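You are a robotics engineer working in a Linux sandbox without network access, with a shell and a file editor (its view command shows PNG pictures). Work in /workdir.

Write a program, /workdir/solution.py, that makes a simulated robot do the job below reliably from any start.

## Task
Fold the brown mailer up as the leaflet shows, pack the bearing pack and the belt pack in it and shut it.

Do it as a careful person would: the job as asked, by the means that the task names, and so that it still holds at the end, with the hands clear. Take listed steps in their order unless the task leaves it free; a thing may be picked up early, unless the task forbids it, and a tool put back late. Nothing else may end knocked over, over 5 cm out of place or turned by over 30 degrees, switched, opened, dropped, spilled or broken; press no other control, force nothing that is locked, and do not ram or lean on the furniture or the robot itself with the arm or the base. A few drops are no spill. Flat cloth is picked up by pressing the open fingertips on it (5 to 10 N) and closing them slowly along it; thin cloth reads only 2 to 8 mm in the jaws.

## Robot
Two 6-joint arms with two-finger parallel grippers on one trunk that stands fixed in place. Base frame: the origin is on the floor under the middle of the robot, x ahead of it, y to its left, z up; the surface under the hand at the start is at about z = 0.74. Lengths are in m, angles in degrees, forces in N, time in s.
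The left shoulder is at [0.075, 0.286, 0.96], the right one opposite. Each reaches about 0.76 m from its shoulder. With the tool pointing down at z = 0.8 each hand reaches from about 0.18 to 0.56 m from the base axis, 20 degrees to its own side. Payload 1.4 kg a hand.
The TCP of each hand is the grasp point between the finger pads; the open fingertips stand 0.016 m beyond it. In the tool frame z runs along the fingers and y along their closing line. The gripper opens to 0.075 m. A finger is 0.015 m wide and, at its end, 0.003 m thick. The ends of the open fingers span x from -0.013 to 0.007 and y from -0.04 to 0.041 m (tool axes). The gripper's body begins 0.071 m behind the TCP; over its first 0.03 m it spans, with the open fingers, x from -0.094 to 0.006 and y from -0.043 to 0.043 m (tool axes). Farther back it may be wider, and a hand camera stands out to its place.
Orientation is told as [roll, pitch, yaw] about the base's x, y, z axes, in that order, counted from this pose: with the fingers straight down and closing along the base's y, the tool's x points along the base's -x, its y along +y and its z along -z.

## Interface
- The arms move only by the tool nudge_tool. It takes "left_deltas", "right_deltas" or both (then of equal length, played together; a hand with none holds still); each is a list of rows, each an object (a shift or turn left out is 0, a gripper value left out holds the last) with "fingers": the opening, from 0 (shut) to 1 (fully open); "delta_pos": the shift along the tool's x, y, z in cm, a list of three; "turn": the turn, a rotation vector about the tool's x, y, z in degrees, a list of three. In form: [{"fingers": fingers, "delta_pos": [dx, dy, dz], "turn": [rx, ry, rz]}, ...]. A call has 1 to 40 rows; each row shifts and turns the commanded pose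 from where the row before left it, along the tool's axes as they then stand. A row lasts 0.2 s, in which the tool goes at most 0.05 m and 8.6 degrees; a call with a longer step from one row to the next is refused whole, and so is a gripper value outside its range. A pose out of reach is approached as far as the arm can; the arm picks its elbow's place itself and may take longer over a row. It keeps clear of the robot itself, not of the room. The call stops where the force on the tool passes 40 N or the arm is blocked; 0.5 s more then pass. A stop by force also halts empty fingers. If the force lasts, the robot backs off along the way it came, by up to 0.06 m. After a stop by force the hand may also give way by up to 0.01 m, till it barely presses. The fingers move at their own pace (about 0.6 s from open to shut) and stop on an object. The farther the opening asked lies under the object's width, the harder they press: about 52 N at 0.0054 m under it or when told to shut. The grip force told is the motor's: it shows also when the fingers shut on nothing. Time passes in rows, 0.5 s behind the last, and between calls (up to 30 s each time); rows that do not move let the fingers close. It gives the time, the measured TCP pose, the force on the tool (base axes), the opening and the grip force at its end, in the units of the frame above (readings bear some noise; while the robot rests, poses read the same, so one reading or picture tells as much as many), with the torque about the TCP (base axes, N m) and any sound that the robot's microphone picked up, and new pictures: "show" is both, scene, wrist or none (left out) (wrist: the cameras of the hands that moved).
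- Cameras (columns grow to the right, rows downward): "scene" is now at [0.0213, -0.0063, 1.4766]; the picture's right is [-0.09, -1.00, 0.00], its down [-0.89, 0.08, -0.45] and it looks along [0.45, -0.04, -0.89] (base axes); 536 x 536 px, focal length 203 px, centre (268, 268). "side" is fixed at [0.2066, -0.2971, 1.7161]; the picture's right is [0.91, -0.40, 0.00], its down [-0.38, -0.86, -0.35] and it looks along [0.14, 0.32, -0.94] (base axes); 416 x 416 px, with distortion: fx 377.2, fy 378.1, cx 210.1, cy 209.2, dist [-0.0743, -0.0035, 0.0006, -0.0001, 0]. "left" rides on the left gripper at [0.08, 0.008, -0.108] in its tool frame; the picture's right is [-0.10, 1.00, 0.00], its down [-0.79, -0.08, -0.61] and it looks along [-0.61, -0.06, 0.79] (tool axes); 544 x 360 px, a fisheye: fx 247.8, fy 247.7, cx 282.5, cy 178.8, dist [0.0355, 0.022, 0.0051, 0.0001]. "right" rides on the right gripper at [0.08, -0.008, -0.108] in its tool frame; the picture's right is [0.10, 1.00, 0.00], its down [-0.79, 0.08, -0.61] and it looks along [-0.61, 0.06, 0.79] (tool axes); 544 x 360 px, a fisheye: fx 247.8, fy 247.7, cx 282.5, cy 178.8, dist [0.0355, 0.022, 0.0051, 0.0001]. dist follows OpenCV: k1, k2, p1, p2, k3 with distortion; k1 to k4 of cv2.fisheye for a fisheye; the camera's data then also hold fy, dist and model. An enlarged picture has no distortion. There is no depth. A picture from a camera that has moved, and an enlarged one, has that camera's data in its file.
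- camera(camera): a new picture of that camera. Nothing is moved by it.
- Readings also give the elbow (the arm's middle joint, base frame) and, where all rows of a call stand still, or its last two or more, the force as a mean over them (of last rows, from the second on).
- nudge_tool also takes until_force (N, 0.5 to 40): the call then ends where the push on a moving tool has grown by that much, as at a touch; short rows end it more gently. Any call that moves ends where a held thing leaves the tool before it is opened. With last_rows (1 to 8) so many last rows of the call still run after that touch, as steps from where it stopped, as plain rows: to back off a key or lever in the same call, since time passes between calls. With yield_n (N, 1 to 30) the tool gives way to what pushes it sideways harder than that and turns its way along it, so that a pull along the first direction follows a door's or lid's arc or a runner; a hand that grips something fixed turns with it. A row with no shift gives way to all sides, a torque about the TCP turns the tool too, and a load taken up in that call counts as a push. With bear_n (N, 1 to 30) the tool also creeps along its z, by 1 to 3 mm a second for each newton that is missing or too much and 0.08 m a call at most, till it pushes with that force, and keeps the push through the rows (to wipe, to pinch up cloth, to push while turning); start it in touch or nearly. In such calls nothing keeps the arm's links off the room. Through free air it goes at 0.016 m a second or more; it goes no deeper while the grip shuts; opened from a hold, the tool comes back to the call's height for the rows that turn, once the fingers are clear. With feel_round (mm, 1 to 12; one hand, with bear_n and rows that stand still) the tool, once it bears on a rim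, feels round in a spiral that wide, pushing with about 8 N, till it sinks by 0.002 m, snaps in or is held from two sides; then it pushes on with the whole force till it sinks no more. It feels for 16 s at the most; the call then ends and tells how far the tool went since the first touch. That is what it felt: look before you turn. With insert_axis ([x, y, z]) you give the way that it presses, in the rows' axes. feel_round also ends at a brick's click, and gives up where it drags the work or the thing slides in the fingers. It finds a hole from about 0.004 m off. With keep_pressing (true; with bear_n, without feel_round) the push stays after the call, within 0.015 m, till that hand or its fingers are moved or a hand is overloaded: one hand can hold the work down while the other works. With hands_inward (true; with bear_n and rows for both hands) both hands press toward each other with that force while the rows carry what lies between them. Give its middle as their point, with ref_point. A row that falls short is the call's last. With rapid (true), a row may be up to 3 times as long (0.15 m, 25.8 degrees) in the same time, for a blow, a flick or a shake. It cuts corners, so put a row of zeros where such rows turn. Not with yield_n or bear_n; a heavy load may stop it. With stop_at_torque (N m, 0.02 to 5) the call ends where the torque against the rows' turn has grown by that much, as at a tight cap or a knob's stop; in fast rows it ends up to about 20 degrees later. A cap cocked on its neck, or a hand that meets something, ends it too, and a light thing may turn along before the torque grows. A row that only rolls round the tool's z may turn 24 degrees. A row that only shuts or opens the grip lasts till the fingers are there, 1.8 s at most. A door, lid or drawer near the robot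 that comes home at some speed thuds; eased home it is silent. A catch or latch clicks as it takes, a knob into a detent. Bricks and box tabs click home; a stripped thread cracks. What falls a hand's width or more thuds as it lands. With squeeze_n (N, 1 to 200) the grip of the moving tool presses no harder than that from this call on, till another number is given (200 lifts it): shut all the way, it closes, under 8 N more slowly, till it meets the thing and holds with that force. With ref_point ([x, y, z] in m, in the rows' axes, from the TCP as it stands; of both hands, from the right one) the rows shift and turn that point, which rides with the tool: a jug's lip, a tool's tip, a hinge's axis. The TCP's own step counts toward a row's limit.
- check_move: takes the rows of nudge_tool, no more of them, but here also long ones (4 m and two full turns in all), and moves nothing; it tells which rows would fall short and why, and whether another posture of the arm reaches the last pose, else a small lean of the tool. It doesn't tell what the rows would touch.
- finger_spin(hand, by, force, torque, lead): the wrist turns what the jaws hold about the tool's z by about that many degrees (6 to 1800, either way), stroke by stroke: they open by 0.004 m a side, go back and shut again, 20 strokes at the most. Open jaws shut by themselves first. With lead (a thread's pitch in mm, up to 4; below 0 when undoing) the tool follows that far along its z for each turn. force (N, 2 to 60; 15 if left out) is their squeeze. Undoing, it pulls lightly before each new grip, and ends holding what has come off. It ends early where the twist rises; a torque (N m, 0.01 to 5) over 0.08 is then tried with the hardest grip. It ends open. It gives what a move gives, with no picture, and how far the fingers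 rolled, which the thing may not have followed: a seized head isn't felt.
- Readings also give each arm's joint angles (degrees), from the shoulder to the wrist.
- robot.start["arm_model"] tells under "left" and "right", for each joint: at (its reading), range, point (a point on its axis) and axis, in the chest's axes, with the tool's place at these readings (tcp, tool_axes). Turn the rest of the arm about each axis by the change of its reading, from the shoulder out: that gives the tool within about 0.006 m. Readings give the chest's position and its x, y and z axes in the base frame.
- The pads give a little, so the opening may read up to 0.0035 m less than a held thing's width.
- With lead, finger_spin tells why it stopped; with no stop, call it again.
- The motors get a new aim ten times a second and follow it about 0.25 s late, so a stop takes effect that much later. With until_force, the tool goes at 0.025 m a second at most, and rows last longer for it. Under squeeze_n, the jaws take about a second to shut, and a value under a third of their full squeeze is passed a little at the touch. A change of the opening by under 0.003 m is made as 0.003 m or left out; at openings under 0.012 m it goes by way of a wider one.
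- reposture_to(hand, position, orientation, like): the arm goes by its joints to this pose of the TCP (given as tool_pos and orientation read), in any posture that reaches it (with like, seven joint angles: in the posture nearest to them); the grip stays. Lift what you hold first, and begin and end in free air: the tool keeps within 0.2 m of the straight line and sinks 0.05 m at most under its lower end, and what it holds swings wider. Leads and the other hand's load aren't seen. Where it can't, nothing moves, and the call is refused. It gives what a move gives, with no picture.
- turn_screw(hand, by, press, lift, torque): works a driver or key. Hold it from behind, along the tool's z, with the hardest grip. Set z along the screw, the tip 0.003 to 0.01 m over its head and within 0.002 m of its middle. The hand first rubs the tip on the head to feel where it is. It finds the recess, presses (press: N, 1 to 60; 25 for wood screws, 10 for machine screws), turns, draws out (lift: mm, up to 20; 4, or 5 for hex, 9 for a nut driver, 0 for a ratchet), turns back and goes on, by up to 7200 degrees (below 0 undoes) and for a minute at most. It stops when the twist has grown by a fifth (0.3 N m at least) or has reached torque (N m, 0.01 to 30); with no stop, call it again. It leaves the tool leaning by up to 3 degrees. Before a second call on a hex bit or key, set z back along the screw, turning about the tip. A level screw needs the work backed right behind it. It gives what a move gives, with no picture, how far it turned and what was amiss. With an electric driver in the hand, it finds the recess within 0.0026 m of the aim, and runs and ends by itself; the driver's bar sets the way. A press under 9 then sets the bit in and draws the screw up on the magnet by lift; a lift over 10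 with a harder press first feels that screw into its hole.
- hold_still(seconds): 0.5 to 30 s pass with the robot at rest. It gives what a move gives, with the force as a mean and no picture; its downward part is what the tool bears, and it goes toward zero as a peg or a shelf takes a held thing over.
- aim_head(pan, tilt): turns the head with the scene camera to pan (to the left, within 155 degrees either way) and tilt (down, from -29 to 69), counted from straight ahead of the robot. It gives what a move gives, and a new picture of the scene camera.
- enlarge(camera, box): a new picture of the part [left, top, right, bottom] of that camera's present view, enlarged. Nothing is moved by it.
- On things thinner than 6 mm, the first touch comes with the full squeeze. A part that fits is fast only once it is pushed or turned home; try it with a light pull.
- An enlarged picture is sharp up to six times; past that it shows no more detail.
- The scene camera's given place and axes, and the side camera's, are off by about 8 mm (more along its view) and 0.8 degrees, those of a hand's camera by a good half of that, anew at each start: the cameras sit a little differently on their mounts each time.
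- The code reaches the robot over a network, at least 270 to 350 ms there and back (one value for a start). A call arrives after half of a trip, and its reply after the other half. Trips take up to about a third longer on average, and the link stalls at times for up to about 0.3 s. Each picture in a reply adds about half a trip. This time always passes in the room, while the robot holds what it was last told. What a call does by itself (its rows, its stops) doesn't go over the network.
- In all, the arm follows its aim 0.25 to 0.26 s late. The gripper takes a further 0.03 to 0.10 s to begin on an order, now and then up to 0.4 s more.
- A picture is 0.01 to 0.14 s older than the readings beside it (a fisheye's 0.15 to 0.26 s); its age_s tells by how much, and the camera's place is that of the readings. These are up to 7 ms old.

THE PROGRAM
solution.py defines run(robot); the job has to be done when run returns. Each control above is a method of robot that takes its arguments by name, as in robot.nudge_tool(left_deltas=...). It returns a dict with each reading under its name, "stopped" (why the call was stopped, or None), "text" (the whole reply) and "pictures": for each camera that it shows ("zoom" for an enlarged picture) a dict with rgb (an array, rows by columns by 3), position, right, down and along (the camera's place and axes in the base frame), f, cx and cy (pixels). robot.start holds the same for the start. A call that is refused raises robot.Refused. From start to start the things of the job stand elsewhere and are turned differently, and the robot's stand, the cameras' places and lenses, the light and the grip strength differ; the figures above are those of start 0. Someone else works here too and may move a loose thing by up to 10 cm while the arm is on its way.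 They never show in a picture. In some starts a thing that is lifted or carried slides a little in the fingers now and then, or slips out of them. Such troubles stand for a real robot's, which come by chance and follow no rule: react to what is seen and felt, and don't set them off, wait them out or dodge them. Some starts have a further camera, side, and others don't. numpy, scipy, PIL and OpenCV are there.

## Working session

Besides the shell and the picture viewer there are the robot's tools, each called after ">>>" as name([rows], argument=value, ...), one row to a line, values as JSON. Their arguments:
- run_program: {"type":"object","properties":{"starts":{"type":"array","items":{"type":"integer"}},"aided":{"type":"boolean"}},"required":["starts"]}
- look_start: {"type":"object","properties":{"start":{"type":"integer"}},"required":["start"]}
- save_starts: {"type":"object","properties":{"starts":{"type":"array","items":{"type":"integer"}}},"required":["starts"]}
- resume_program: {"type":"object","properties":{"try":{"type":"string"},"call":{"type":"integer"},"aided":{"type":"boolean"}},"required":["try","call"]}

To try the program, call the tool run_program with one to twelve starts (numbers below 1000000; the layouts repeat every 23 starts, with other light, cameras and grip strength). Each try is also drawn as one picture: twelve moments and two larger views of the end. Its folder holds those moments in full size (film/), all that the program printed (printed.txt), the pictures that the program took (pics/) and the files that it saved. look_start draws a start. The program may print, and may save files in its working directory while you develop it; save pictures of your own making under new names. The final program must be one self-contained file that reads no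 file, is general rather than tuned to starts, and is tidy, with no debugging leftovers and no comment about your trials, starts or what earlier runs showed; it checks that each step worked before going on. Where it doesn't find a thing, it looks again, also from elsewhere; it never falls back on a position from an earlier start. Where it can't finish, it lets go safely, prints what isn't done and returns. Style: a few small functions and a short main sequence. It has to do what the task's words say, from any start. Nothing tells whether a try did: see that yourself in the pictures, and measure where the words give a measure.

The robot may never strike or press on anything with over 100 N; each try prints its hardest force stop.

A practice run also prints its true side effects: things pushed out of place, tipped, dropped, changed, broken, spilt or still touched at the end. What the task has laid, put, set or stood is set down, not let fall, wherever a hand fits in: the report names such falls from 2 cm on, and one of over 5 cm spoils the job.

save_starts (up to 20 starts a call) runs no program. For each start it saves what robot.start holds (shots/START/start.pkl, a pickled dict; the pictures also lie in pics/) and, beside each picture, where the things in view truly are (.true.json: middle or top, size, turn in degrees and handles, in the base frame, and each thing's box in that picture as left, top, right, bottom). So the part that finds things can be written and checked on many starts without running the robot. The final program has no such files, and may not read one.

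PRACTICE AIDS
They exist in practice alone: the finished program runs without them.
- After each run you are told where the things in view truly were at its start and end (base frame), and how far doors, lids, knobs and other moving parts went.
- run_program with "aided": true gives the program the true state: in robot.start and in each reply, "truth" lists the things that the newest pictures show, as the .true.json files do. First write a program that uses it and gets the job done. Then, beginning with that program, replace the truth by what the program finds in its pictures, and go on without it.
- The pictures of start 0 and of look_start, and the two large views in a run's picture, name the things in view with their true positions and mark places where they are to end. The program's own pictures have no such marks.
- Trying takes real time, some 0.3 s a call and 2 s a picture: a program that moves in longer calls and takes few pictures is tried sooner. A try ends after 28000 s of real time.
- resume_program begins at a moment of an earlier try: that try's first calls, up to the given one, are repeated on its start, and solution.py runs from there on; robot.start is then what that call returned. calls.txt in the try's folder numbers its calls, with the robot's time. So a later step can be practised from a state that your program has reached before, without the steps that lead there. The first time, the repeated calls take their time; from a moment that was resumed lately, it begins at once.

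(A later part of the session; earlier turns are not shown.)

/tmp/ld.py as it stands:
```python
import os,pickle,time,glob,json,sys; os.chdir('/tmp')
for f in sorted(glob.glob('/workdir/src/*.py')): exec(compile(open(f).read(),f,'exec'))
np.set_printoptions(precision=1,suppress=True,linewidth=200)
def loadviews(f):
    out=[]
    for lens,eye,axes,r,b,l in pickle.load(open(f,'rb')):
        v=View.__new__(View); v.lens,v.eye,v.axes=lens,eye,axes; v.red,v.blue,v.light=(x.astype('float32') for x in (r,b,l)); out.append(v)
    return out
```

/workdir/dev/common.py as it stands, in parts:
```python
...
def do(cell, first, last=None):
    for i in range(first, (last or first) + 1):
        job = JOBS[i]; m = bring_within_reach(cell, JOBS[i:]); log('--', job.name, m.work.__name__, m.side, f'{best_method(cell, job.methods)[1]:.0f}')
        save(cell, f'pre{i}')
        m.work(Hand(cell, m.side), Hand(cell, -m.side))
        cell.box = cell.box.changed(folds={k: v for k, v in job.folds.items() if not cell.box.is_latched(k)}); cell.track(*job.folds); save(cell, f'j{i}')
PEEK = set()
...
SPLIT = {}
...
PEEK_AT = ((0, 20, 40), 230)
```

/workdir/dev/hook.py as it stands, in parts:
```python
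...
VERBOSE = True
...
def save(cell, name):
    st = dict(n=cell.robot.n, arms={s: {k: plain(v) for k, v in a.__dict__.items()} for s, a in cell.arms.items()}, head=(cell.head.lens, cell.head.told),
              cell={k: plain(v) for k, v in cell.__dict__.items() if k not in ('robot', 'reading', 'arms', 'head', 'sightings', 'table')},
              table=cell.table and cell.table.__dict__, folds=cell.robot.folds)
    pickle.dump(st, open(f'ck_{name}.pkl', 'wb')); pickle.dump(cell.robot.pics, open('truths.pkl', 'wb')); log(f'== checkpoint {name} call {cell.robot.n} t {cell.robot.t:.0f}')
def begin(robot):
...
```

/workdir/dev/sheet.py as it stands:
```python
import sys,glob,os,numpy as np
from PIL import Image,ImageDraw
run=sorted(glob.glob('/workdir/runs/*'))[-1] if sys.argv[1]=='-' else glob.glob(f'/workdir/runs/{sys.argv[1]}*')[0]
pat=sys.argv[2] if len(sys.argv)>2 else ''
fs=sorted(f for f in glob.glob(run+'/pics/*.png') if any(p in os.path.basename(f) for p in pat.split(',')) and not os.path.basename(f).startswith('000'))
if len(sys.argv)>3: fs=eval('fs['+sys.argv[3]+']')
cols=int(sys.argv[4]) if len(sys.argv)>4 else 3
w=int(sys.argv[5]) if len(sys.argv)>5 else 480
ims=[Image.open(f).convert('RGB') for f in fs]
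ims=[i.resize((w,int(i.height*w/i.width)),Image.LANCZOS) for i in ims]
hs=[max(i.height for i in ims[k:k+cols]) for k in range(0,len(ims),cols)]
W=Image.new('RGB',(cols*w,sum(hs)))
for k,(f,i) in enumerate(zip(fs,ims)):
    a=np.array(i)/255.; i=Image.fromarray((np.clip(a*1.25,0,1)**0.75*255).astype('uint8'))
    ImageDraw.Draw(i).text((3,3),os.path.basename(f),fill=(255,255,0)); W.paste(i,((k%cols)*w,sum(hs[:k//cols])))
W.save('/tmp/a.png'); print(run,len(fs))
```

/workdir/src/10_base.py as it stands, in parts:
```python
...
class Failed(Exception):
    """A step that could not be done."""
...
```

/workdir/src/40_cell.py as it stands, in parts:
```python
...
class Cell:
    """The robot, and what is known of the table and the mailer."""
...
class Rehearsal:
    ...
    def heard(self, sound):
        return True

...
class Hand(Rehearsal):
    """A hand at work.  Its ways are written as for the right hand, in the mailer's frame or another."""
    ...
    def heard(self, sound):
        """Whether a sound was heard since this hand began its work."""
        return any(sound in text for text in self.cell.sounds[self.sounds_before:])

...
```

```bash
cd /workdir && cat dev/hook.py dev/mk.py dev/l.sh dev/win.py | head -170; ls dev
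```

```text
# ================================================================ dev harness
import pickle, base64, time
np.set_printoptions(precision=1, suppress=True, linewidth=220)
LOG = open('log.txt', 'w')
def log(*a): print(*a, file=LOG, flush=True)
SHORT = {'front wall': 'front', 'back wall': 'back', 'tuck flap': 'tuck', 'lid': 'lid'}
for _s, _n in ((1, 'right'), (-1, 'left')):
    SHORT.update({f'{_n} {a}': (b, _s) for a, b in (('front ear', 'front ear'), ('back ear', 'back ear'), ('lid wing', 'wing'), ('outer wall', 'outer'), ('wall top', 'rim'), ('inner wall', 'inner'))})
def nm(k): return k if isinstance(k, str) else k[0].replace(' ear', 'E') + 'RL'[k[1] < 0]
class Spy:
    def __init__(s, robot, n=0): s.r = robot; s.start = robot.start; s.Refused = robot.Refused; s.n = n; s.folds = {}; s.things = {}; s.cell = None; s.t = 0; s.pics = []; s.shown = {}
    def __getattr__(s, k):
        def call(**kw):
            r = getattr(s.r, k)(**kw); s.n += 1; s.t = r.get('t', s.t)
            ex = [l for l in r['text'].split('\n') if re.search('sound|short|heard|click|thud|slip|left the', l)]
            if ex or r['stopped']: log('  !!', s.n, r['stopped'], ex)
            t = r.get('truth')
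            if t and r.get('pictures'):
                now = {}
                for e in (t['things'] if isinstance(t, dict) else t):
                    n = e['name'].replace('brown mailer ', ''); s.things[n] = e
                    if n in SHORT: now[SHORT[n]] = e['now']
                was = dict(s.shown); s.shown.update({k: v for k, v in now.items() if abs(v - was.get(k, 0)) > 1.5}); s.folds.update(now); m = s.things.get('brown mailer')
                if m: log(f'  [{s.n}] TRUE', *(pose if (pose := (m['centre'], m['yaw'] + 90, 'tilt', m['tilt'])) != s.__dict__.get('pose') and not setattr(s, 'pose', pose) else ()), ' '.join(f'{nm(k)}={v:.0f}' for k, v in sorted(now.items(), key=str) if abs(v - was.get(k, 0)) > 1.5 or k in ('back',)))
                s.pics.append((s.n, dict(s.folds), now, copy.deepcopy({k: v for k, v in s.things.items() if k not in SHORT})))
            return r
        return call
_play = Cell.play
def play(self, steps, **kw):
    _play(self, steps, **kw)
    if VERBOSE:
        for side in steps:
            if self.arms[side].aim.tip[2] > 925 and self.arms[side].aim.tip[0] < 230: continue
            a = self.arms[side]; b = self.box or Box((0, 0, 740), 90); t = a.pose()[0]
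            log(f'{self.robot.n} {self.robot.t:.0f}s {a.name[0]} aim', b.local(a.aim.tip).round(0), 'err', (t - a.aim.tip) @ b.axes, 'F', (vec(*self.reading[a.name + '_force']) @ b.axes).round(0), f'o {a.opening:.1f}', f'g {self.reading[a.name + "_grasp_force"]:.0f}' * (a.opening > 1 and self.reading[a.name + "_grasp_force"] > 3))
Cell.play = play
VERBOSE = True
def cheat(cell): cell.box = cell.box.changed(folds={k: v for k, v in cell.robot.folds.items() if abs(v) > 2.5})
def plain(o):
    if isinstance(o, Way): return ('Way', tuple(o))
    if isinstance(o, Box): return ('Box', o.origin, o.heading, o.folds)
    if isinstance(o, dict): return ('dict', {k: plain(v) for k, v in o.items()})
    return ('raw', o)
def unplain(o): return Way(*o[1]) if o[0] == 'Way' else Box(*o[1:]) if o[0] == 'Box' else {k: unplain(v) for k, v in o[1].items()} if o[0] == 'dict' else o[1]
def save(cell, name):
    st = dict(n=cell.robot.n, arms={s: {k: plain(v) for k, v in a.__dict__.items()} for s, a in cell.arms.items()}, head=(cell.head.lens, cell.head.told),
              cell={k: plain(v) for k, v in cell.__dict__.items() if k not in ('robot', 'reading', 'arms', 'head', 'sightings', 'table')},
              table=cell.table and cell.table.__dict__, folds=cell.robot.folds)
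    pickle.dump(st, open(f'ck_{name}.pkl', 'wb')); pickle.dump(cell.robot.pics, open('truths.pkl', 'wb')); log(f'== checkpoint {name} call {cell.robot.n} t {cell.robot.t:.0f}')
def begin(robot):
    if STATE is None: return Cell(Spy(robot))
    import zlib
    st = pickle.loads(zlib.decompress(base64.b64decode(STATE))); cell = Cell.__new__(Cell); cell.robot = Spy(robot, st['n']); cell.robot.folds = st['folds']; cell.reading = robot.start; cell.sightings = []; cell.sounds = []
    cell.arms = {s: Arm(s) for s in SIDES}
    for s in SIDES: cell.arms[s].__dict__.update({k: unplain(v) for k, v in st['arms'][s].items()})
    cell.__dict__.update({k: unplain(v) for k, v in st['cell'].items()})
    cell.box.folds = {k: v for k, v in cell.box.folds.items() if abs(v) > 2.5 or k == 'lid'}; cell.box.heading = wrap(cell.box.heading)
    cell.head = View.__new__(View); cell.head.lens, cell.head.told = st['head']; cell.head.arm = None
    cell.table = None
    if st['table']: cell.table = Table.__new__(Table); cell.table.__dict__.update(st['table'])
    return cell
def shot(cell, at=(0, 20, 40), r=230): return cell.look(cell.box.point(at), r)
_track = Cell.track
def track(self, *names):
    was = self.box.folds; _track(self, *names); b = self.box
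    log('  seen', b.origin, f'{b.heading:.1f}', ' '.join(f'{nm(k)}={v:.0f}' for k, v in b.folds.items() if k in names or abs(v - was.get(k, 0)) > 4))
Cell.track = track
"""python3 dev/mk.py experiment.py [RUN checkpoint] -> solution.py (dev build)"""
import sys,glob,base64,zlib,pickle
src=''.join(open(f).read() for f in sorted(glob.glob('/workdir/src/*.py')))
state='None'
if len(sys.argv)>2:
    run=glob.glob(f'/workdir/runs/{sys.argv[2]}*')[-1]; raw=open(f'{run}/ck_{sys.argv[3]}.pkl','rb').read()
    state=repr(base64.b64encode(zlib.compress(raw)).decode()); print('resume',run.split('/')[-1],'call',pickle.loads(raw)['n'])
out=src+open('/workdir/dev/hook.py').read()+f'\nSTATE = {state}\n'+open('/workdir/dev/common.py').read()+open(sys.argv[1]).read()
compile(out,'solution.py','exec'); open('/workdir/solution.py','w').write(out)
if len(sys.argv)>2:
    import os,types,traceback; os.chdir('/tmp'); g={}; exec(compile(out,'solution.py','exec'),g)
    import numpy as np,itertools; BP=np.array(list(itertools.product((-90,6),(-57,57),(-86,-112)))+list(itertools.product((72,104),(-22,22),(-110,-145)))); lowest=[99]
    worst=[99,None]; said=[]
    def play(self,steps,**kw):
        for s,st in steps.items():
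            a=self.arms[s]
            for w in st:
                m=a.margin(w)
                low=(w.tip+BP@w.tool.T)[:,2].min()-740
                if low<lowest[0]: lowest[:]=round(low),a.name,self.box.local(w.tip).round()
                if m<worst[0]: worst[:]=m,(a.name,self.box.local(w.tip).round())
            a.aim=st[-1]; a.joints=a.solve(a.aim)
            g_=[w.grip for w in st if w.grip is not None]
            if g_: a.opening=g_[-1]
    def check(self,side,ways):
        for w in ways:
            m=self.arms[side].margin(w)
            if m<2 and not said.append(1) and len(said)<5: print('UNREACHABLE',self.arms[side].name,self.box.local(w.tip).round(),self.arms[side].solve(w).round(), 'line',[f.lineno for f in traceback.extract_stack() if f.filename=='solution.py'])
    C=g['Cell']; C.play=play; C.check_reach=check; C.look=C.overview=C.track=C.look_from_hand=lambda *a,**k:None; g['drag_toward']=lambda c,goal:setattr(c,'box',Box_(goal.origin,goal.heading,c.box.folds)); Box_=g['Box']; g['find_packs']=lambda *a:True; g['save']=g['J']=g['check_hold']=lambda *a,**k:None; g['Arm'].learn_lag=lambda *a:None
    try: g['run'](types.SimpleNamespace(start={},Refused=Exception))
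    except Exception: print('DRY:',traceback.format_exc()[-500:])
    print('dry run: worst margin %.0f'%worst[0],worst[1],'lowest body',lowest)
#!/bin/bash
# log of the newest run, and a sheet of its zoom pictures
d=$(ls -d /workdir/runs/* | tail -1); cat $d/log.txt | cut -c1-230; python3 /workdir/dev/sheet.py - "${1:-zoom}" "${2:-:}" "${3:-3}" "${4:-480}"
"""python3 dev/win.py job... : comfort against x (heading 0, y=50)"""
exec(open('/tmp/ld.py').read())
class T:
    def room(s,p,h=0): return np.full(np.shape(p),500.)
    def from_end(s,p): return np.imag(p)+450
import types
cell=types.SimpleNamespace(table=T(),arms={s:Arm(s) for s in SIDES},box=Box((0,0,740),0))
for a in cell.arms.values(): a.opening=0
xs=np.arange(320,481,20); print(' '*28,xs)
for i in sys.argv[1:]:
    for m in JOBS[int(i)].methods[:1]:
        print(f'{i} {m.work.__name__:18s} {m.side:2d} n={len(rehearse(m)):2d}',comfort(cell,m,stacked([Box((x,50,740),0) for x in xs])).round().astype(int))
        for x in (340,440):
            b=Box((x,50,740),0); s,w=min(rehearse(m),key=lambda sw:cell.arms[sw[0]].margin(placed(b,*sw))); print('     ',x,'hand' if s==m.side else 'holder',w.tip.round(),cell.arms[s].inverse(*placed(b,s,w)[:2]).round())
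clr.py
common.py
e1.py
e2.py
e3.py
e4.py
hook.py
kin.py
l.sh
lib0.py
lib1.py
mk.py
model.py
sheet.py
vis.py
win.py
x.py
```

```bash
cd /workdir && cat > dev/x.py <<'EOF'
_pinch = pinch_side_wall
def pinch_side_wall(hand):
    if isinstance(hand, Hand): save(hand.cell, f'rolled{hand.side}')
    _pinch(hand)
    if isinstance(hand, Hand) and hasattr(hand.cell.robot.r, 'nudge_tool') and not hand.heard('click'): raise Failed('no click')
def run(robot):
    global VERBOSE, PEEK_AT; VERBOSE = False; PEEK_AT = ((0, 0, 40), 170)
    cell = begin(robot)
    SPLIT['roll_side_wall'] = 6
    do(cell, 7, 10)
EOF
python3 dev/mk.py dev/x.py 065 j6; ls runs | tail -3
```

```text
resume 065_start0 call 181
dry run: worst margin 13 ('right', array([55., 84., 30.])) lowest body [25, 'left', array([-188.,  -20.,    7.])]
063_start0
064_start0
065_start0
```

>>> resume_program(try="065_start0", call=181, aided=true)

```text
start 0: the program ran to its end; ended at 716 s after 95 calls; force stops 0; side effects: none; picture: runs/066_start0/film.png
truly, at the start (base frame, m): brown mailer middle [0.391, -0.078, 0.741], turned -73.0 degrees; bearing pack middle [0.341, 0.198, 0.748], turned -30.0 degrees; brown mailer inside top [0.395, -0.077, 0.743], turned -73.0 degrees; belt pack middle [0.318, -0.303, 0.748], turned -83.0 degrees; brown mailer right front ear middle [0.347, -0.205, 0.741], turned to -0.0 degrees (shut 90.0, open 0.0); brown mailer left front ear middle [0.283, 0.001, 0.741], turned to -0.0 degrees (shut 90.0, open 0.0); brown mailer left inner wall middle [0.337, 0.095, 0.741], turned to 0.0 degrees (shut 90.0, open 0.0); brown mailer left wall top middle [0.347, 0.065, 0.741], turned to 0.0 degrees (shut 90.0, open 0.0); brown mailer right outer wall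 middle [0.426, -0.19, 0.741], turned to -0.0 degrees (shut 90.0, open 0.0); brown mailer right wall top middle [0.436, -0.221, 0.741], turned to 0.0 degrees (shut 90.0, open 0.0); brown mailer left outer wall middle [0.356, 0.034, 0.741], turned to -0.0 degrees (shut 90.0, open 0.0); brown mailer front wall middle [0.314, -0.102, 0.741], turned to 0.0 degrees (shut 90.0, open 0.0); brown mailer right inner wall middle [0.445, -0.252, 0.741], turned to 0.0 degrees (shut 90.0, open 0.0); brown mailer left back ear middle [0.436, 0.049, 0.741], turned to 0.0 degrees (shut 90.0, open 0.0); brown mailer right back ear middle [0.5, -0.157, 0.741], turned to 0.0 degrees (shut 90.0, open 0.0); brown mailer back wall middle [0.469, -0.054, 0.741], turned to -0.0 degrees (shut 90.0, open 0.0)
truly, at the end (base frame, m): brown mailer middle [0.379, 0.045, 0.741], turned -92.0 degrees; bearing pack middle [0.301, 0.347, 0.748], turned 11.0 degrees; brown mailer inside top [0.383, 0.045, 0.743], turned -92.0 degrees; belt pack middle [0.671, -0.308, 0.748], turned -1.0 degrees; brown mailer left wall top middle [0.382, 0.13, 0.8], turned to 80.8 degrees (shut 90.0, open 0.0); brown mailer left front ear middle [0.353, 0.131, 0.769], turned to 89.5 degrees (shut 90.0, open 0.0); brown mailer left lid wing middle [0.433, 0.141, 0.851], turned to 0.0 degrees (shut 90.0, open 0.0); brown mailer left outer wall middle [0.382, 0.133, 0.771], turned to 89.6 degrees (shut 90.0, open 0.0); brown mailer left inner wall middle [0.382, 0.126, 0.772], turned to 98.4 degrees (shut 90.0, open 0.0); silicone sock middle [0.323, 0.498, 0.75], turned -90.0 degrees; brown mailer left back ear middle [0.412, 0.128, 0.769], turned to 89.5 degrees (shut 90.0, open 0.0); brown mailer front wall middle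 [0.327, 0.047, 0.77], turned to 91.2 degrees (shut 90.0, open 0.0); brown mailer right lid wing middle [0.425, -0.055, 0.851], turned to 0.2 degrees (shut 90.0, open 0.0); brown mailer tuck flap middle [0.425, 0.043, 0.926], turned to 0.5 degrees (shut 90.0, open 0.0); brown mailer right wall top middle [0.375, -0.04, 0.8], turned to 80.4 degrees (shut 90.0, open 0.0); brown mailer right front ear middle [0.346, -0.039, 0.769], turned to 89.5 degrees (shut 90.0, open 0.0)
truly, parts that move: brown mailer right front ear turns from 90 (shut) to 0 (open) degrees: -0 at the start, -35.2 to 163.7 on the way, 89.5 at the end; brown mailer left front ear turns from 90 (shut) to 0 (open) degrees: -0 at the start, -35 to 160.3 on the way, 89.5 at the end; brown mailer left inner wall turns from 90 (shut) to 0 (open) degrees: 0 at the start, 0 to 100.3 on the way, 98.4 at the end; brown mailer left wall top turns from 90 (shut) to 0 (open) degrees: 0 at the start, -0.1 to 99.6 on the way, 80.8 at the end; brown mailer right outer wall turns from 90 (shut) to 0 (open) degrees: -0 at the start, -0 to 90.5 on the way, 89.6 at the end; brown mailer right wall top turns from 90 (shut) to 0 (open) degrees: 0 at the start, -0.7 to 98 on the way, 80.4 at the end; brown mailer left outer wall turns from 90 (shut) to 0 (open) degrees: -0 at the start, -0 to 90.4 on the way, 89.6 at the end; brown mailer front wall turns from 90 (shut) to 0 (open) degrees: 0 at the start, 0 to 91.3 on the way, 91.2 at the end
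```

```bash
cd /workdir; dev/l.sh zoom : 6 300
```

```text
-- lift a side flap lift_side_flap 1 13
== checkpoint pre7 call 181 t 0
  [185] TRUE [0.401, 0.053, 0.742] 1.0 tilt 0 back=71 front=89 lid=2 backEL=84 backER=82 frontEL=84 frontER=86
  seen [402.3  47.8 740.3] 0.9 front=90
  [194] TRUE [0.41, 0.059, 0.741] 2.0 tilt 0 front=84 outerR=33
  seen [411.4  53.3 740.3] 1.7 front=84 outerR=34
== checkpoint j7 call 194 t 528
  goal [377.7  47.8 740.3] -0 4
  [201] TRUE [0.378, 0.056, 0.741] 1.0 tilt 0 
  seen [380.3  50.8 740.3] 0.0 
-- roll a side wall in roll_side_wall 1 12
== checkpoint pre8 call 201 t 548
  [205] TRUE [0.374, 0.055, 0.742] 0.0 tilt 0 back=74 front=88
  seen [375.6  49.8 740.3] -0.4 front=88
  [210] TRUE [0.374, 0.054, 0.742] 0.0 tilt 0 back=86 innerR=2 outerR=51 rimR=3
  [212] TRUE [0.373, 0.053, 0.742] 0.0 tilt 0 backER=90 frontER=90 innerR=13 outerR=90 rimR=18
  [214] TRUE [0.373, 0.051, 0.742] 0.0 tilt 0 rimR=50
  [216] TRUE [0.372, 0.051, 0.742] -1.0 tilt 0 back=85 innerR=19 outerR=87 rimR=93
  [218] TRUE [0.372, 0.051, 0.742] 0.0 tilt 0 back=86 innerR=40 outerR=88 rimR=98
== checkpoint rolled1 call 218 t 586
  !! 220 stopped in row 4 (right hand): the held thing left the tool; the commanded pose is now the measured one ['stopped in row 4 (right hand): the held thing left the tool; the commanded pose is now the measured one']
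  !! 235 None ['heard: click, click']
  [239] TRUE [0.368, 0.051, 0.741] -1.0 tilt 0 front=90 rimR=80
  seen [369.3  45.5 740.3] -1.2 back=88 outerR=89 rimR=40 innerR=60
== checkpoint j8 call 239 t 629
-- lift a side flap lift_side_flap -1 14
== checkpoint pre9 call 239 t 629
  [243] TRUE [0.367, 0.052, 0.742] -1.0 tilt 0 back=88 innerR=99
  seen [369.3  45.9 740.3] -1.9 
  [252] TRUE [0.375, 0.044, 0.741] -3.0 tilt 0 outerL=33
  seen [376.5  37.6 740.3] -3.1 outerL=35
== checkpoint j9 call 252 t 666
-- roll a side wall in roll_side_wall -1 12
== checkpoint pre10 call 252 t 666
  [256] TRUE [0.376, 0.044, 0.741] -3.0 tilt 0 back=88
  seen [377.1  37.9 740.3] -3.3 frontEL=91
  [259] TRUE [0.376, 0.044, 0.742] -3.0 tilt 0 backEL=85 frontEL=88 innerL=2 outerL=52 rimL=3
  [261] TRUE [0.377, 0.045, 0.742] -3.0 tilt 0 backEL=90 frontEL=90 innerL=12 outerL=90 rimL=18
  [263] TRUE rimL=52
  [265] TRUE rimL=98
  [267] TRUE back=88 innerL=38
== checkpoint rolled-1 call 267 t 696
  !! 269 stopped in row 4 (left hand): the held thing left the tool; the commanded pose is now the measured one ['stopped in row 4 (left hand): the held thing left the tool; the commanded pose is now the measured one']
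  !! 271 None ['heard: click, click']
  [276] TRUE [0.379, 0.045, 0.741] -2.0 tilt 0 innerL=98 rimL=81
  seen [380.3  39.1 740.3] -2.9 rimR=6 outerL=90 rimL=81 innerL=99
== checkpoint j10 call 276 t 715
/workdir/runs/066_start0 20
```

View /tmp/a.png

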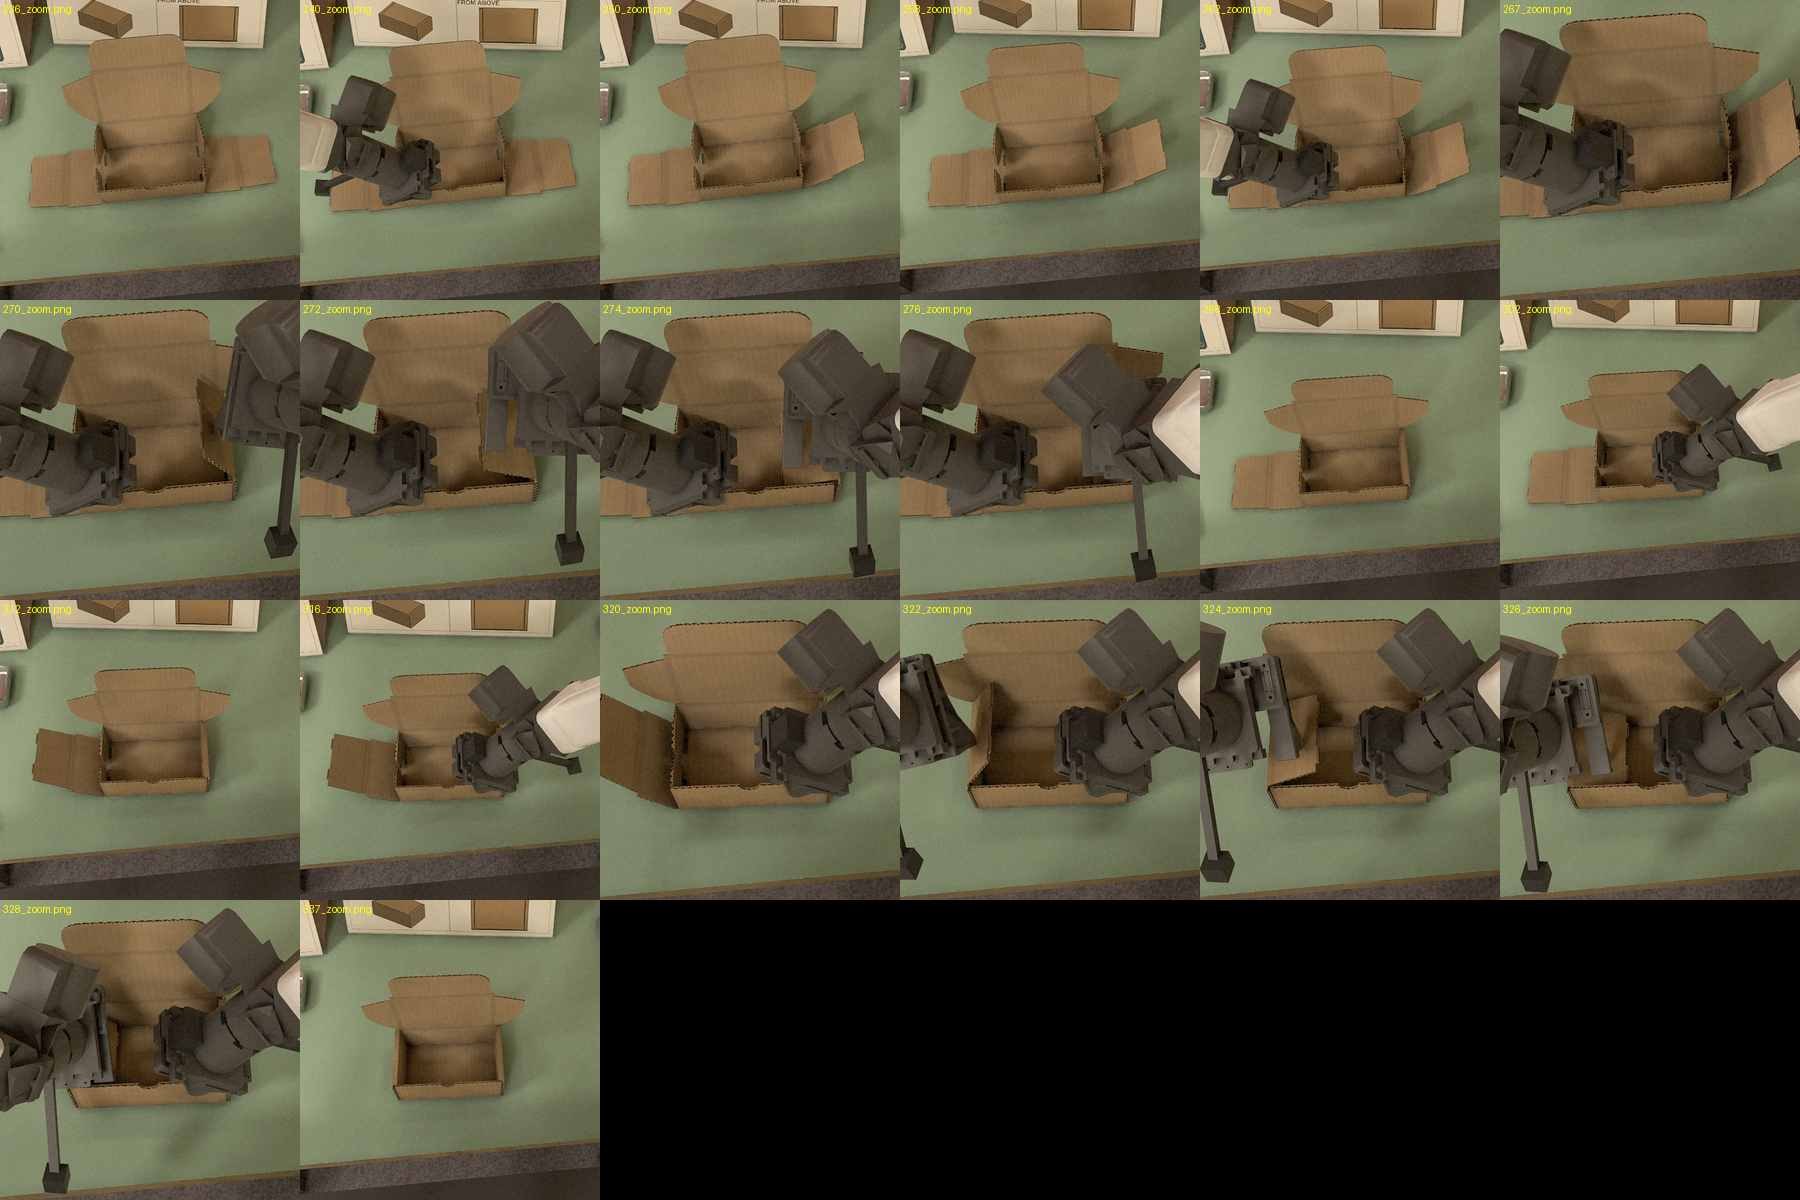

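```bash
cd /workdir
cat > dev/x.py <<'EOF'
def run(robot):
    global VERBOSE, PEEK_AT; VERBOSE = True; PEEK_AT = ((60, 0, 40), 90)
    cell = begin(robot)
    PEEK.add('pinch_side_wall')
    hand = Hand(cell, 1)
    _n = Cell.note
    pinch_side_wall(hand)
EOF
sed -i 's/if abs(v - was.get(k, 0)) > 1.5 or k in (.back.,)/if abs(v - was.get(k, 0)) > 0.9 or k in ("back",)/; s/if abs(v - was.get(k, 0)) > 1.5}/if abs(v - was.get(k, 0)) > 0.9}/' dev/hook.py; python3 dev/mk.py dev/x.py 066 rolled1
```

```text
resume 066_start0 call 218
dry run: worst margin 14 ('right', array([74., -7., 28.])) lowest body [41, 'right', array([85., -4., 10.])]
```

>>> resume_program(try="066_start0", call=218, aided=true)

```text
start 0: the program ran to its end; ended at 599 s after 10 calls; force stops 0; side effects: spares box front is still touched; picture: runs/067_start0/film.png
truly, at the start (base frame, m): brown mailer middle [0.391, -0.078, 0.741], turned -73.0 degrees; bearing pack middle [0.341, 0.198, 0.748], turned -30.0 degrees; brown mailer inside top [0.395, -0.077, 0.743], turned -73.0 degrees; belt pack middle [0.318, -0.303, 0.748], turned -83.0 degrees; brown mailer right front ear middle [0.347, -0.205, 0.741], turned to -0.0 degrees (shut 90.0, open 0.0); brown mailer left front ear middle [0.283, 0.001, 0.741], turned to -0.0 degrees (shut 90.0, open 0.0); brown mailer left inner wall middle [0.337, 0.095, 0.741], turned to 0.0 degrees (shut 90.0, open 0.0); brown mailer left wall top middle [0.347, 0.065, 0.741], turned to 0.0 degrees (shut 90.0, open 0.0); brown mailer right outer wall middle [0.426, -0.19, 0.741], turned to -0.0 degrees (shut 90.0, open 0.0); brown mailer right wall top middle [0.436, -0.221, 0.741], turned to 0.0 degrees (shut 90.0, open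 0.0); brown mailer left outer wall middle [0.356, 0.034, 0.741], turned to -0.0 degrees (shut 90.0, open 0.0); brown mailer front wall middle [0.314, -0.102, 0.741], turned to 0.0 degrees (shut 90.0, open 0.0); brown mailer right inner wall middle [0.445, -0.252, 0.741], turned to 0.0 degrees (shut 90.0, open 0.0); brown mailer left back ear middle [0.436, 0.049, 0.741], turned to 0.0 degrees (shut 90.0, open 0.0); brown mailer right back ear middle [0.5, -0.157, 0.741], turned to 0.0 degrees (shut 90.0, open 0.0); brown mailer back wall middle [0.469, -0.054, 0.741], turned to -0.0 degrees (shut 90.0, open 0.0)
truly, at the end (base frame, m): brown mailer middle [0.375, 0.053, 0.742], turned -90.0 degrees; bearing pack middle [0.301, 0.347, 0.748], turned 11.0 degrees; brown mailer inside top [0.379, 0.053, 0.743], turned -90.0 degrees; belt pack middle [0.671, -0.308, 0.748], turned -1.0 degrees; brown mailer left front ear middle [0.344, 0.14, 0.77], turned to 84.3 degrees (shut 90.0, open 0.0); brown mailer front wall middle [0.321, 0.053, 0.77], turned to 88.5 degrees (shut 90.0, open 0.0); brown mailer right wall top middle [0.374, -0.032, 0.8], turned to 84.7 degrees (shut 90.0, open 0.0); brown mailer right lid wing middle [0.427, -0.045, 0.852], turned to 0.2 degrees (shut 90.0, open 0.0); brown mailer right inner wall middle [0.374, -0.029, 0.772], turned to 94.6 degrees (shut 90.0, open 0.0); brown mailer right outer wall middle [0.374, -0.036, 0.771], turned to 89.5 degrees (shut 90.0, open 0.0); brown mailer right front ear middle [0.344, -0.032, 0.77], turned to 89.4 degrees (shut 90.0, open 0.0); brown mailer left back ear middle [0.405, 0.14, 0.77], turned to 83.3 degrees (shut 90.0, open 0.0); brown mailer left outer wall middle [0.375, 0.17, 0.742],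 turned to 0.6 degrees (shut 90.0, open 0.0); brown mailer right back ear middle [0.405, -0.032, 0.77], turned to 89.4 degrees (shut 90.0, open 0.0); brown mailer lid middle [0.427, 0.053, 0.851], turned to 2.5 degrees (shut 90.0, open 0.0); brown mailer left wall top middle [0.375, 0.203, 0.743], turned to -0.1 degrees (shut 90.0, open 0.0)
truly, parts that move: brown mailer right front ear turns from 90 (shut) to 0 (open) degrees: -0 at the start, -0 to 90.4 on the way, 89.4 at the end; brown mailer left front ear turns from 90 (shut) to 0 (open) degrees: -0 at the start, -0 to 84.5 on the way, 84.3 at the end; brown mailer left inner wall turns from 90 (shut) to 0 (open) degrees: 0 at the start, 0 to 0.1 on the way, 0.1 at the end; brown mailer left wall top turns from 90 (shut) to 0 (open) degrees: 0 at the start, -0.1 to 0 on the way, -0.1 at the end; brown mailer right outer wall turns from 90 (shut) to 0 (open) degrees: -0 at the start, -0 to 90.5 on the way, 89.5 at the end; brown mailer right wall top turns from 90 (shut) to 0 (open) degrees: 0 at the start, -0.6 to 98 on the way, 84.7 at the end; brown mailer left outer wall turns from 90 (shut) to 0 (open) degrees: -0 at the start, -0 to 0.7 on the way, 0.6 at the end; brown mailer front wall turns from 90 (shut) to 0 (open) degrees: 0 at the start, 0 to 88.7 on the way, 88.5 at the end
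```

```bash
cd /workdir && dev/l.sh zoom : 3 450
```

```text
219 588s r aim [75. -4. 27.] err [ 2.9 -2.1  2.3] F [ 7. -5.  3.] o 29.6 
  [220] TRUE [0.374, 0.052, 0.742] 0.0 tilt 0 back=86 front=88 backEL=83 backER=90 frontEL=84 frontER=89 innerR=54 outerR=89 rimR=98
  !! 221 stopped in row 4 (right hand): the held thing left the tool; the commanded pose is now the measured one ['stopped in row 4 (right hand): the held thing left the tool; the commanded pose is now the measured one']
221 590s r aim [84. -4. 32.] err [ 1.8  1.  -0.6] F [ 1. -1.  1.] o 13.6 
  [222] TRUE [0.375, 0.053, 0.742] 0.0 tilt 0 back=86 innerR=109 outerR=90 rimR=69
  !! 223 None ['heard: click, click']
223 593s r aim [84. -4. 10.] err [ 4.2 -7.  -4.6] F [ 1. -1. 15.] o 12.8 
  [224] TRUE back=88 innerR=95 outerR=90 rimR=84
225 596s r aim [77. -4. 14.] err [-0.1 -1.8 -1.6] F [ 7. -3.  2.] o 26.0 
  [226] TRUE back=88
227 598s r aim [ 72.  -4. 105.] err [1.7 2.2 1.6] F [ 1.  0. -4.] o 36.0 
  [228] TRUE lid=2
/workdir/runs/067_start0 6
```

View /tmp/a.png

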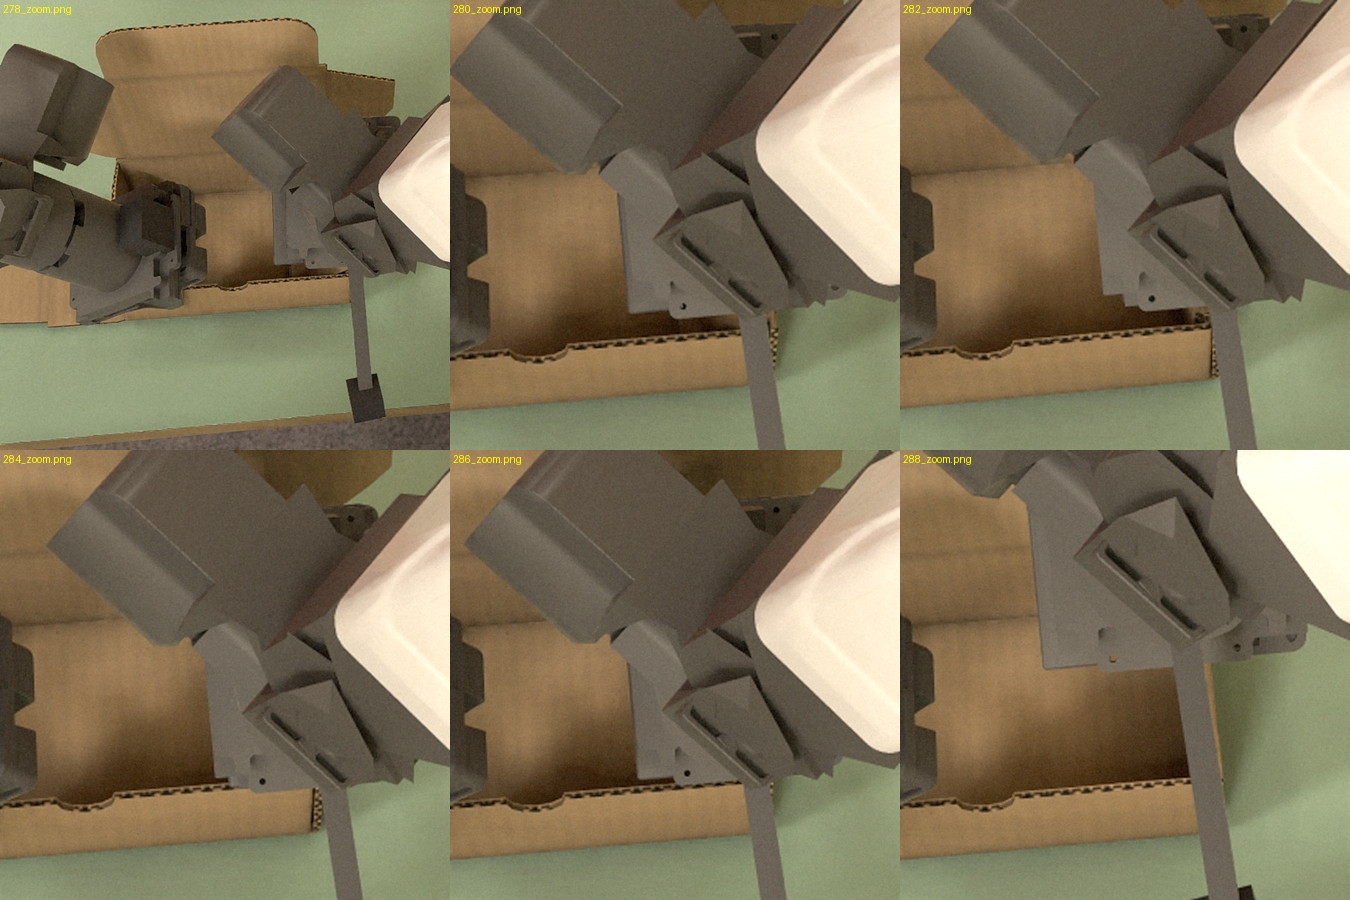

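```bash
cd /workdir && cat src/50_setup.py && sed -n '/^Pack = /,/^def fit_mailer/p' src/30_vision.py && sed -n '1,75p' src/45_table.py
```

```text
# ---------------------------------------------------------------- getting ready

def find_blank(cell):
    """Finds the flat blank from the head, turning the head to other directions if need be."""
    for pan in (None, -10, -50, 30):
        if pan is not None:
            cell.head = View(cell.robot.aim_head(pan=pan, tilt=62)['pictures']['scene'])
        share, box = search_mailer(cell.overview(), Box((400, 0, 740), 0))
        if share > 0.5:
            view = cell.look(box.point(MIDDLE), 270)
            sighting = sight_blank(view, box)
            if sighting:
                cell.sightings.append((box, view, *sighting))
                return recalibrate(cell)
    raise Failed('the flat mailer was not found')


def recalibrate(cell):
    last = cell.sightings[-1][0]
    cell.head_errors, cell.box = adjust(cell.sightings, cell.arms, cell.head_errors, 740)
    cell.sightings = [(cell.box if box is last else box, *rest) for box, *rest in cell.sightings]
    for arm in cell.arms.values():
        arm.aim = Way(*arm.pose())


LOOKOUTS = [((50, -50, 140), tool(0, 0, 0)), ((110, -20, 120), tool(10, 0, 35)), ((70, 10, 110), tool(90, 35, 0)),
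            ((50, -70, 120), tool(55, 0, -15)), ((30, -70, 130), tool(-5, 30, 0))]


def calibrate(cell, side, lookouts):
    """Looks at the blank from the hand in several postures and fits the arm's errors.  Returns the views."""
    arm, views = cell.arms[side], []
    toward = (cell.box.point(MIDDLE) - arm.shoulder) * (1, 1, 0)
    spot = arm.shoulder + unit(toward) * np.clip(np.linalg.norm(toward) - 30, 360, 450)
    frame = Box((*spot[:2], cell.box.origin[2]), bearing(*toward[:2]) - 40 * side)
    for point, axes in lookouts:
        Hand(cell, side, frame).fly(Way(vec(*point), axes, grip=OPEN))
        views.append(cell.look_from_hand(side))
        sighting = sight_blank(views[-1], cell.box)
        if sighting:
            cell.sightings.append((cell.box, views[-1], *sighting))
            if sum(view.arm is arm for _, view, *_ in cell.sightings) == 1:
                recalibrate(cell)
    cell.park(side)
    recalibrate(cell)
    return views


def get_ready(cell):
    for side in SIDES:
        cell.repose(side)
    find_blank(cell)
    views = calibrate(cell, RIGHT, LOOKOUTS) + calibrate(cell, LEFT, LOOKOUTS)
    views = [view.correct(view.arm.errors) for view in views] + [cell.overview()]
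    cell.table = Table(views, cell.box)
    find_packs(cell, views, PACKS)


Pack = namedtuple('Pack', 'length width berth is_its_colour')
PACK_HEIGHT = 17
PACKS = {'belt pack': Pack(70, 48, 27, lambda red, blue, light: (blue > 0.4) & (red < 0.05)),
         'bearing pack': Pack(64, 38, -30, lambda red, blue, light: (red > 0.64) & (blue < -0.3))}


def sight_pack(view, pack, height):
    """A pack's frame, X along its length.  Its footprint is what its outline covers both at its foot and at its top."""
    hulls = []
    for level in (height, height + PACK_HEIGHT):
        mask = cv2.morphologyEx(pack.is_its_colour(*from_above(view, level)).astype('uint8'), cv2.MORPH_CLOSE, np.ones((11, 11)))
        hulls.append([cv2.convexHull(GRID[c[:, 0, 1], c[:, 0, 0]].astype('float32'))
                      for c in cv2.findContours(mask, cv2.RETR_EXTERNAL, cv2.CHAIN_APPROX_NONE)[0] if len(c) > 30])
    for area, common in (cv2.intersectConvexConvex(foot, top) for foot in hulls[0] for top in hulls[1]):
        if area > 0.6 * pack.length * pack.width:
            centre, size, angle = cv2.minAreaRect(common)
            if abs(max(size) + CELL - pack.length) < 10 and abs(min(size) + CELL - pack.width) < 10:
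                return Box((*centre, height), angle + 90 * (size[0] > size[1]))
    return None


Match = namedtuple('Match', 'index face normal pixel')


def edge_points(box, match):
    points, _, faces = box.edges()
    return points[match.index] + faces[match.index] * match.face[:, None]


def match_outline(view, box, reach, is_beyond):
    """Pairs points of the box's silhouette with the steps from card to what lies beyond, within `reach` pixels of them."""
    points, outward, faces = box.edges()
    pixels = view.project(points)
    along = unit(view.project(points + np.cross(outward, faces)) - pixels)
    normal = along[:, ::-1] * (1, -1)
    normal *= np.sign(((view.project(points + outward) - pixels) * normal).sum(1, keepdims=True))
    face = CARD / 2 * np.sign(((view.project(points + faces) - pixels) * normal).sum(1))
    points = points + faces * face[:, None]
    index = np.flatnonzero(np.isinf(box.first_hit(view.eye, points + 3 * outward)) & np.isinf(box.first_hit(view.eye, points + 7 * outward)))
    pixels, normal, offsets = view.project(points[index]), normal[index], np.arange(-reach - 3, reach + 3.1, 0.5)
    colours = view.sample(pixels[:, None] + normal[:, None] * offsets[:, None])
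    red = np.nan_to_num(colours[0])
    step = np.where(is_card(*colours)[:, :-12] & is_beyond(*colours)[:, 12:], red[:, 4:-8] - red[:, 8:-4], 0)
    near = abs(offsets[6:-6] - offsets[6:-6][(step - 0.002 * abs(offsets[6:-6])).argmax(1), None]) < 2.1
    weight = np.maximum(step * near, 0) ** 2
    found = weight.max(1) > 0.08 ** 2
    offset = (weight @ offsets[6:-6])[found] / weight.sum(1)[found] + 0.35
    return Match(index[found], face[index][found], normal[found], pixels[found] + normal[found] * offset[:, None])


def misfit(view, points, match):
    return ((view.project(points) - match.pixel) * match.normal).sum(1)


def sight_blank(view, box):
    """Finds the flat blank's outline in a view whose camera is known only roughly: its points and their pixels."""
    probe, nudge = copy.copy(view), np.zeros(6)

    def residuals(nudge):
        probe.eye, probe.axes = view.eye + nudge[:3], spin(nudge[3:]) @ view.axes
        return np.r_[misfit(probe, points, match), nudge / (15, 15, 15, 4, 4, 4)]

    for reach in (40, 25, 12, 6, 3, 3):
        match = match_outline(probe, box, reach, is_table)
        points = edge_points(box, match)
        nudge = least_squares(residuals, nudge, loss='cauchy', f_scale=max(0.7, reach / 5)).x
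        errors = residuals(nudge)[:-6]
    good = abs(errors) < 1.5
    if good.sum() < 70 or good.mean() < 0.8:
        return None
    keep = np.flatnonzero(good)[::max(1, good.sum() // 90)]
    return box.local(points[keep]), Match(*(part[keep] for part in match))


class Likeness:
    """Scores how well a mailer explains a picture: by the card that it covers, and by the dark lines of its cut edges."""

    def __init__(self, view):
        self.view = view
        lines = cv2.morphologyEx(view.light, cv2.MORPH_BLACKHAT, np.ones((7, 7)))
        self.card = cv2.morphologyEx(((view.red > 0.31) & (view.light > 2.9)).astype('uint8'), cv2.MORPH_CLOSE, np.ones((5, 5))) > 0
        self.table = is_table(view.red, view.blue, view.light) & ~self.card
        self.worth = (1.3 * self.card - 0.7 * self.table - 0.3).astype('float32')
        self.lines = cv2.GaussianBlur(np.clip(4 * lines - 0.5, 0, 1) * self.card, (0, 0), 2)

    def cover(self, box):
        mask = np.zeros(self.card.shape, 'uint8')
        for name, (axes, origin) in box.frames().items():
            corners = np.round(8 * self.view.project(origin + PANELS[name].outline @ axes[:, :2].T) - 4).astype('int32')
            cv2.fillPoly(mask, [corners], 1, shift=3)
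        return mask

    def score(self, box):
        points, outward, _ = (part[IS_CUT] for part in box.edges())
        facing = np.clip(2 * dot(outward, unit(self.view.eye - points)), 0, 1) * (box.first_hit(self.view.eye, points + outward) > 1)
        column, row = np.clip(self.view.project(points), 0, vec(*self.card.shape[::-1]) - 1).astype(int).T
        return cv2.sumElems(self.worth * self.cover(box))[0] + 40 * facing @ self.lines[row, column]

    def flaw(self, box):
        """The share of the mailer's area that is seen to be table, or by which the card is seen to reach beyond it."""
        cover, margin = self.cover(box), np.ones((9, 9))
        blobs = cv2.connectedComponents(self.card.astype('uint8'))[1]
        beyond = np.isin(blobs, blobs[self.card & (cover > 0)]) & (cv2.dilate(cover, margin, iterations=4) > cv2.dilate(cover, margin))
        beyond &= cv2.dilate(self.table.astype('uint8'), margin, iterations=2) > 0
        return ((self.table & (cv2.erode(cover, margin) > 0)).sum() + beyond.sum()) / max(1, cover.sum())


def fit_mailer(view, box, worked):
# ---------------------------------------------------------------- the table, and dragging the mailer about on it
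# Places on the table are complex numbers here.

def flat(points):
    return points[..., 0] + 1j * points[..., 1]


def raised(place, height):
    return vec(place.real, place.imag, height)


class Table:
    """The table's front edge and right end, and the room on it."""

    def __init__(self, views, box):
        green = np.any([is_table(*from_above(view, box.origin[2])) for view in views], 0).astype('uint8')
        _, labels, stats, _ = cv2.connectedComponentsWithStats(cv2.morphologyEx(green, cv2.MORPH_OPEN, np.ones((5, 5))))
        top = labels == 1 + stats[1:, cv2.CC_STAT_AREA].argmax()
        hull = flat(cv2.convexHull(GRID[top].astype('float32'))[:, 0].astype(float))
        sides = np.roll(hull, -1) - hull
        inward = 1j * sides / abs(sides)
        front = (abs(sides) * ((hull / inward).real > 0)).argmax()
        self.inward, self.edge = inward[front], (hull[front] / inward[front]).real - CELL / 2
        self.end = np.percentile((flat(GRID[top]) / self.inward).imag, 0.3)
        under_card = np.isfinite(box.first_hit(box.origin + 1e5 * Z, np.c_[GRID.reshape(-1, 2), np.zeros(top.size)]))
        self.free = top | (self.depth(flat(GRID)) < 8) | (cv2.dilate(under_card.reshape(top.shape).astype('uint8'), np.ones((7, 7))) > 0)
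        self.clear(0, 0)

    def depth(self, places):
        """How far behind the front edge."""
        return (places / self.inward).real - self.edge

    def from_end(self, places):
        """How far to the left of the right end, where a wall stands."""
        return (places / self.inward).imag - self.end

    def clear(self, place, radius):
        self.free |= abs(flat(GRID) - place) < radius
        outside, inside = (cv2.distanceTransform(mask.astype('uint8'), cv2.DIST_L2, 5) for mask in (self.free, ~self.free))
        self.distances = CELL * (outside - inside)

    def room(self, places, height=0):
        """How far it is to the nearest thing that is not to be moved; such things are low, or lean away."""
        index = [np.clip(((part - first) / CELL + 0.5).astype(int), 0, size - 1)
                 for part, first, size in zip((places.real, places.imag), GRID[0, 0], GRID.shape)]
        return np.minimum(self.distances[tuple(index)] + 0.25 * height, self.from_end(places))


GYRATION, DRAG_FORCE, CARD_FRICTION = 150, 6, 0.35
DRAG_SPOTS = np.array([complex(x, y) for x in range(-180, 181, 30) for y in range(-30, 31, 30) if abs(x) != 90] +
                      [complex(x, y) for x in range(-60, 61, 30) for y in (-85, 80, 125, 155, 185)])


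def footprint(box):
    """Points of the mailer's outline seen from above, from its centre of mass."""
    hull = cv2.convexHull(box.local(box.edges()[0])[:, :2].astype('float32'))[:, 0]
    return flat(border(cv2.approxPolyDP(hull, 3, True)[:, 0].astype(float), 22)[0] - box.middle())


def centre_and_turn(box):
    return flat(box.point(box.middle())), flat(box.axes[:, 0])


def room_for(cell, places):
    return np.min([cell.table.room(places)] + [abs(places - flat(pack.origin)) - 40 for pack in cell.packs.values()], 0)


def way_to_go(centre, turn, goal):
    """About how far the mailer has yet to be dragged; turning it also shifts it."""
    goal_centre, goal_turn = centre_and_turn(goal)
    shift, swing = abs(centre - goal_centre), 125 * abs(np.angle(turn / goal_turn))
    return np.maximum(shift, swing) + 0.3 * (shift + swing)


def plan_stroke(cell, goal):
```

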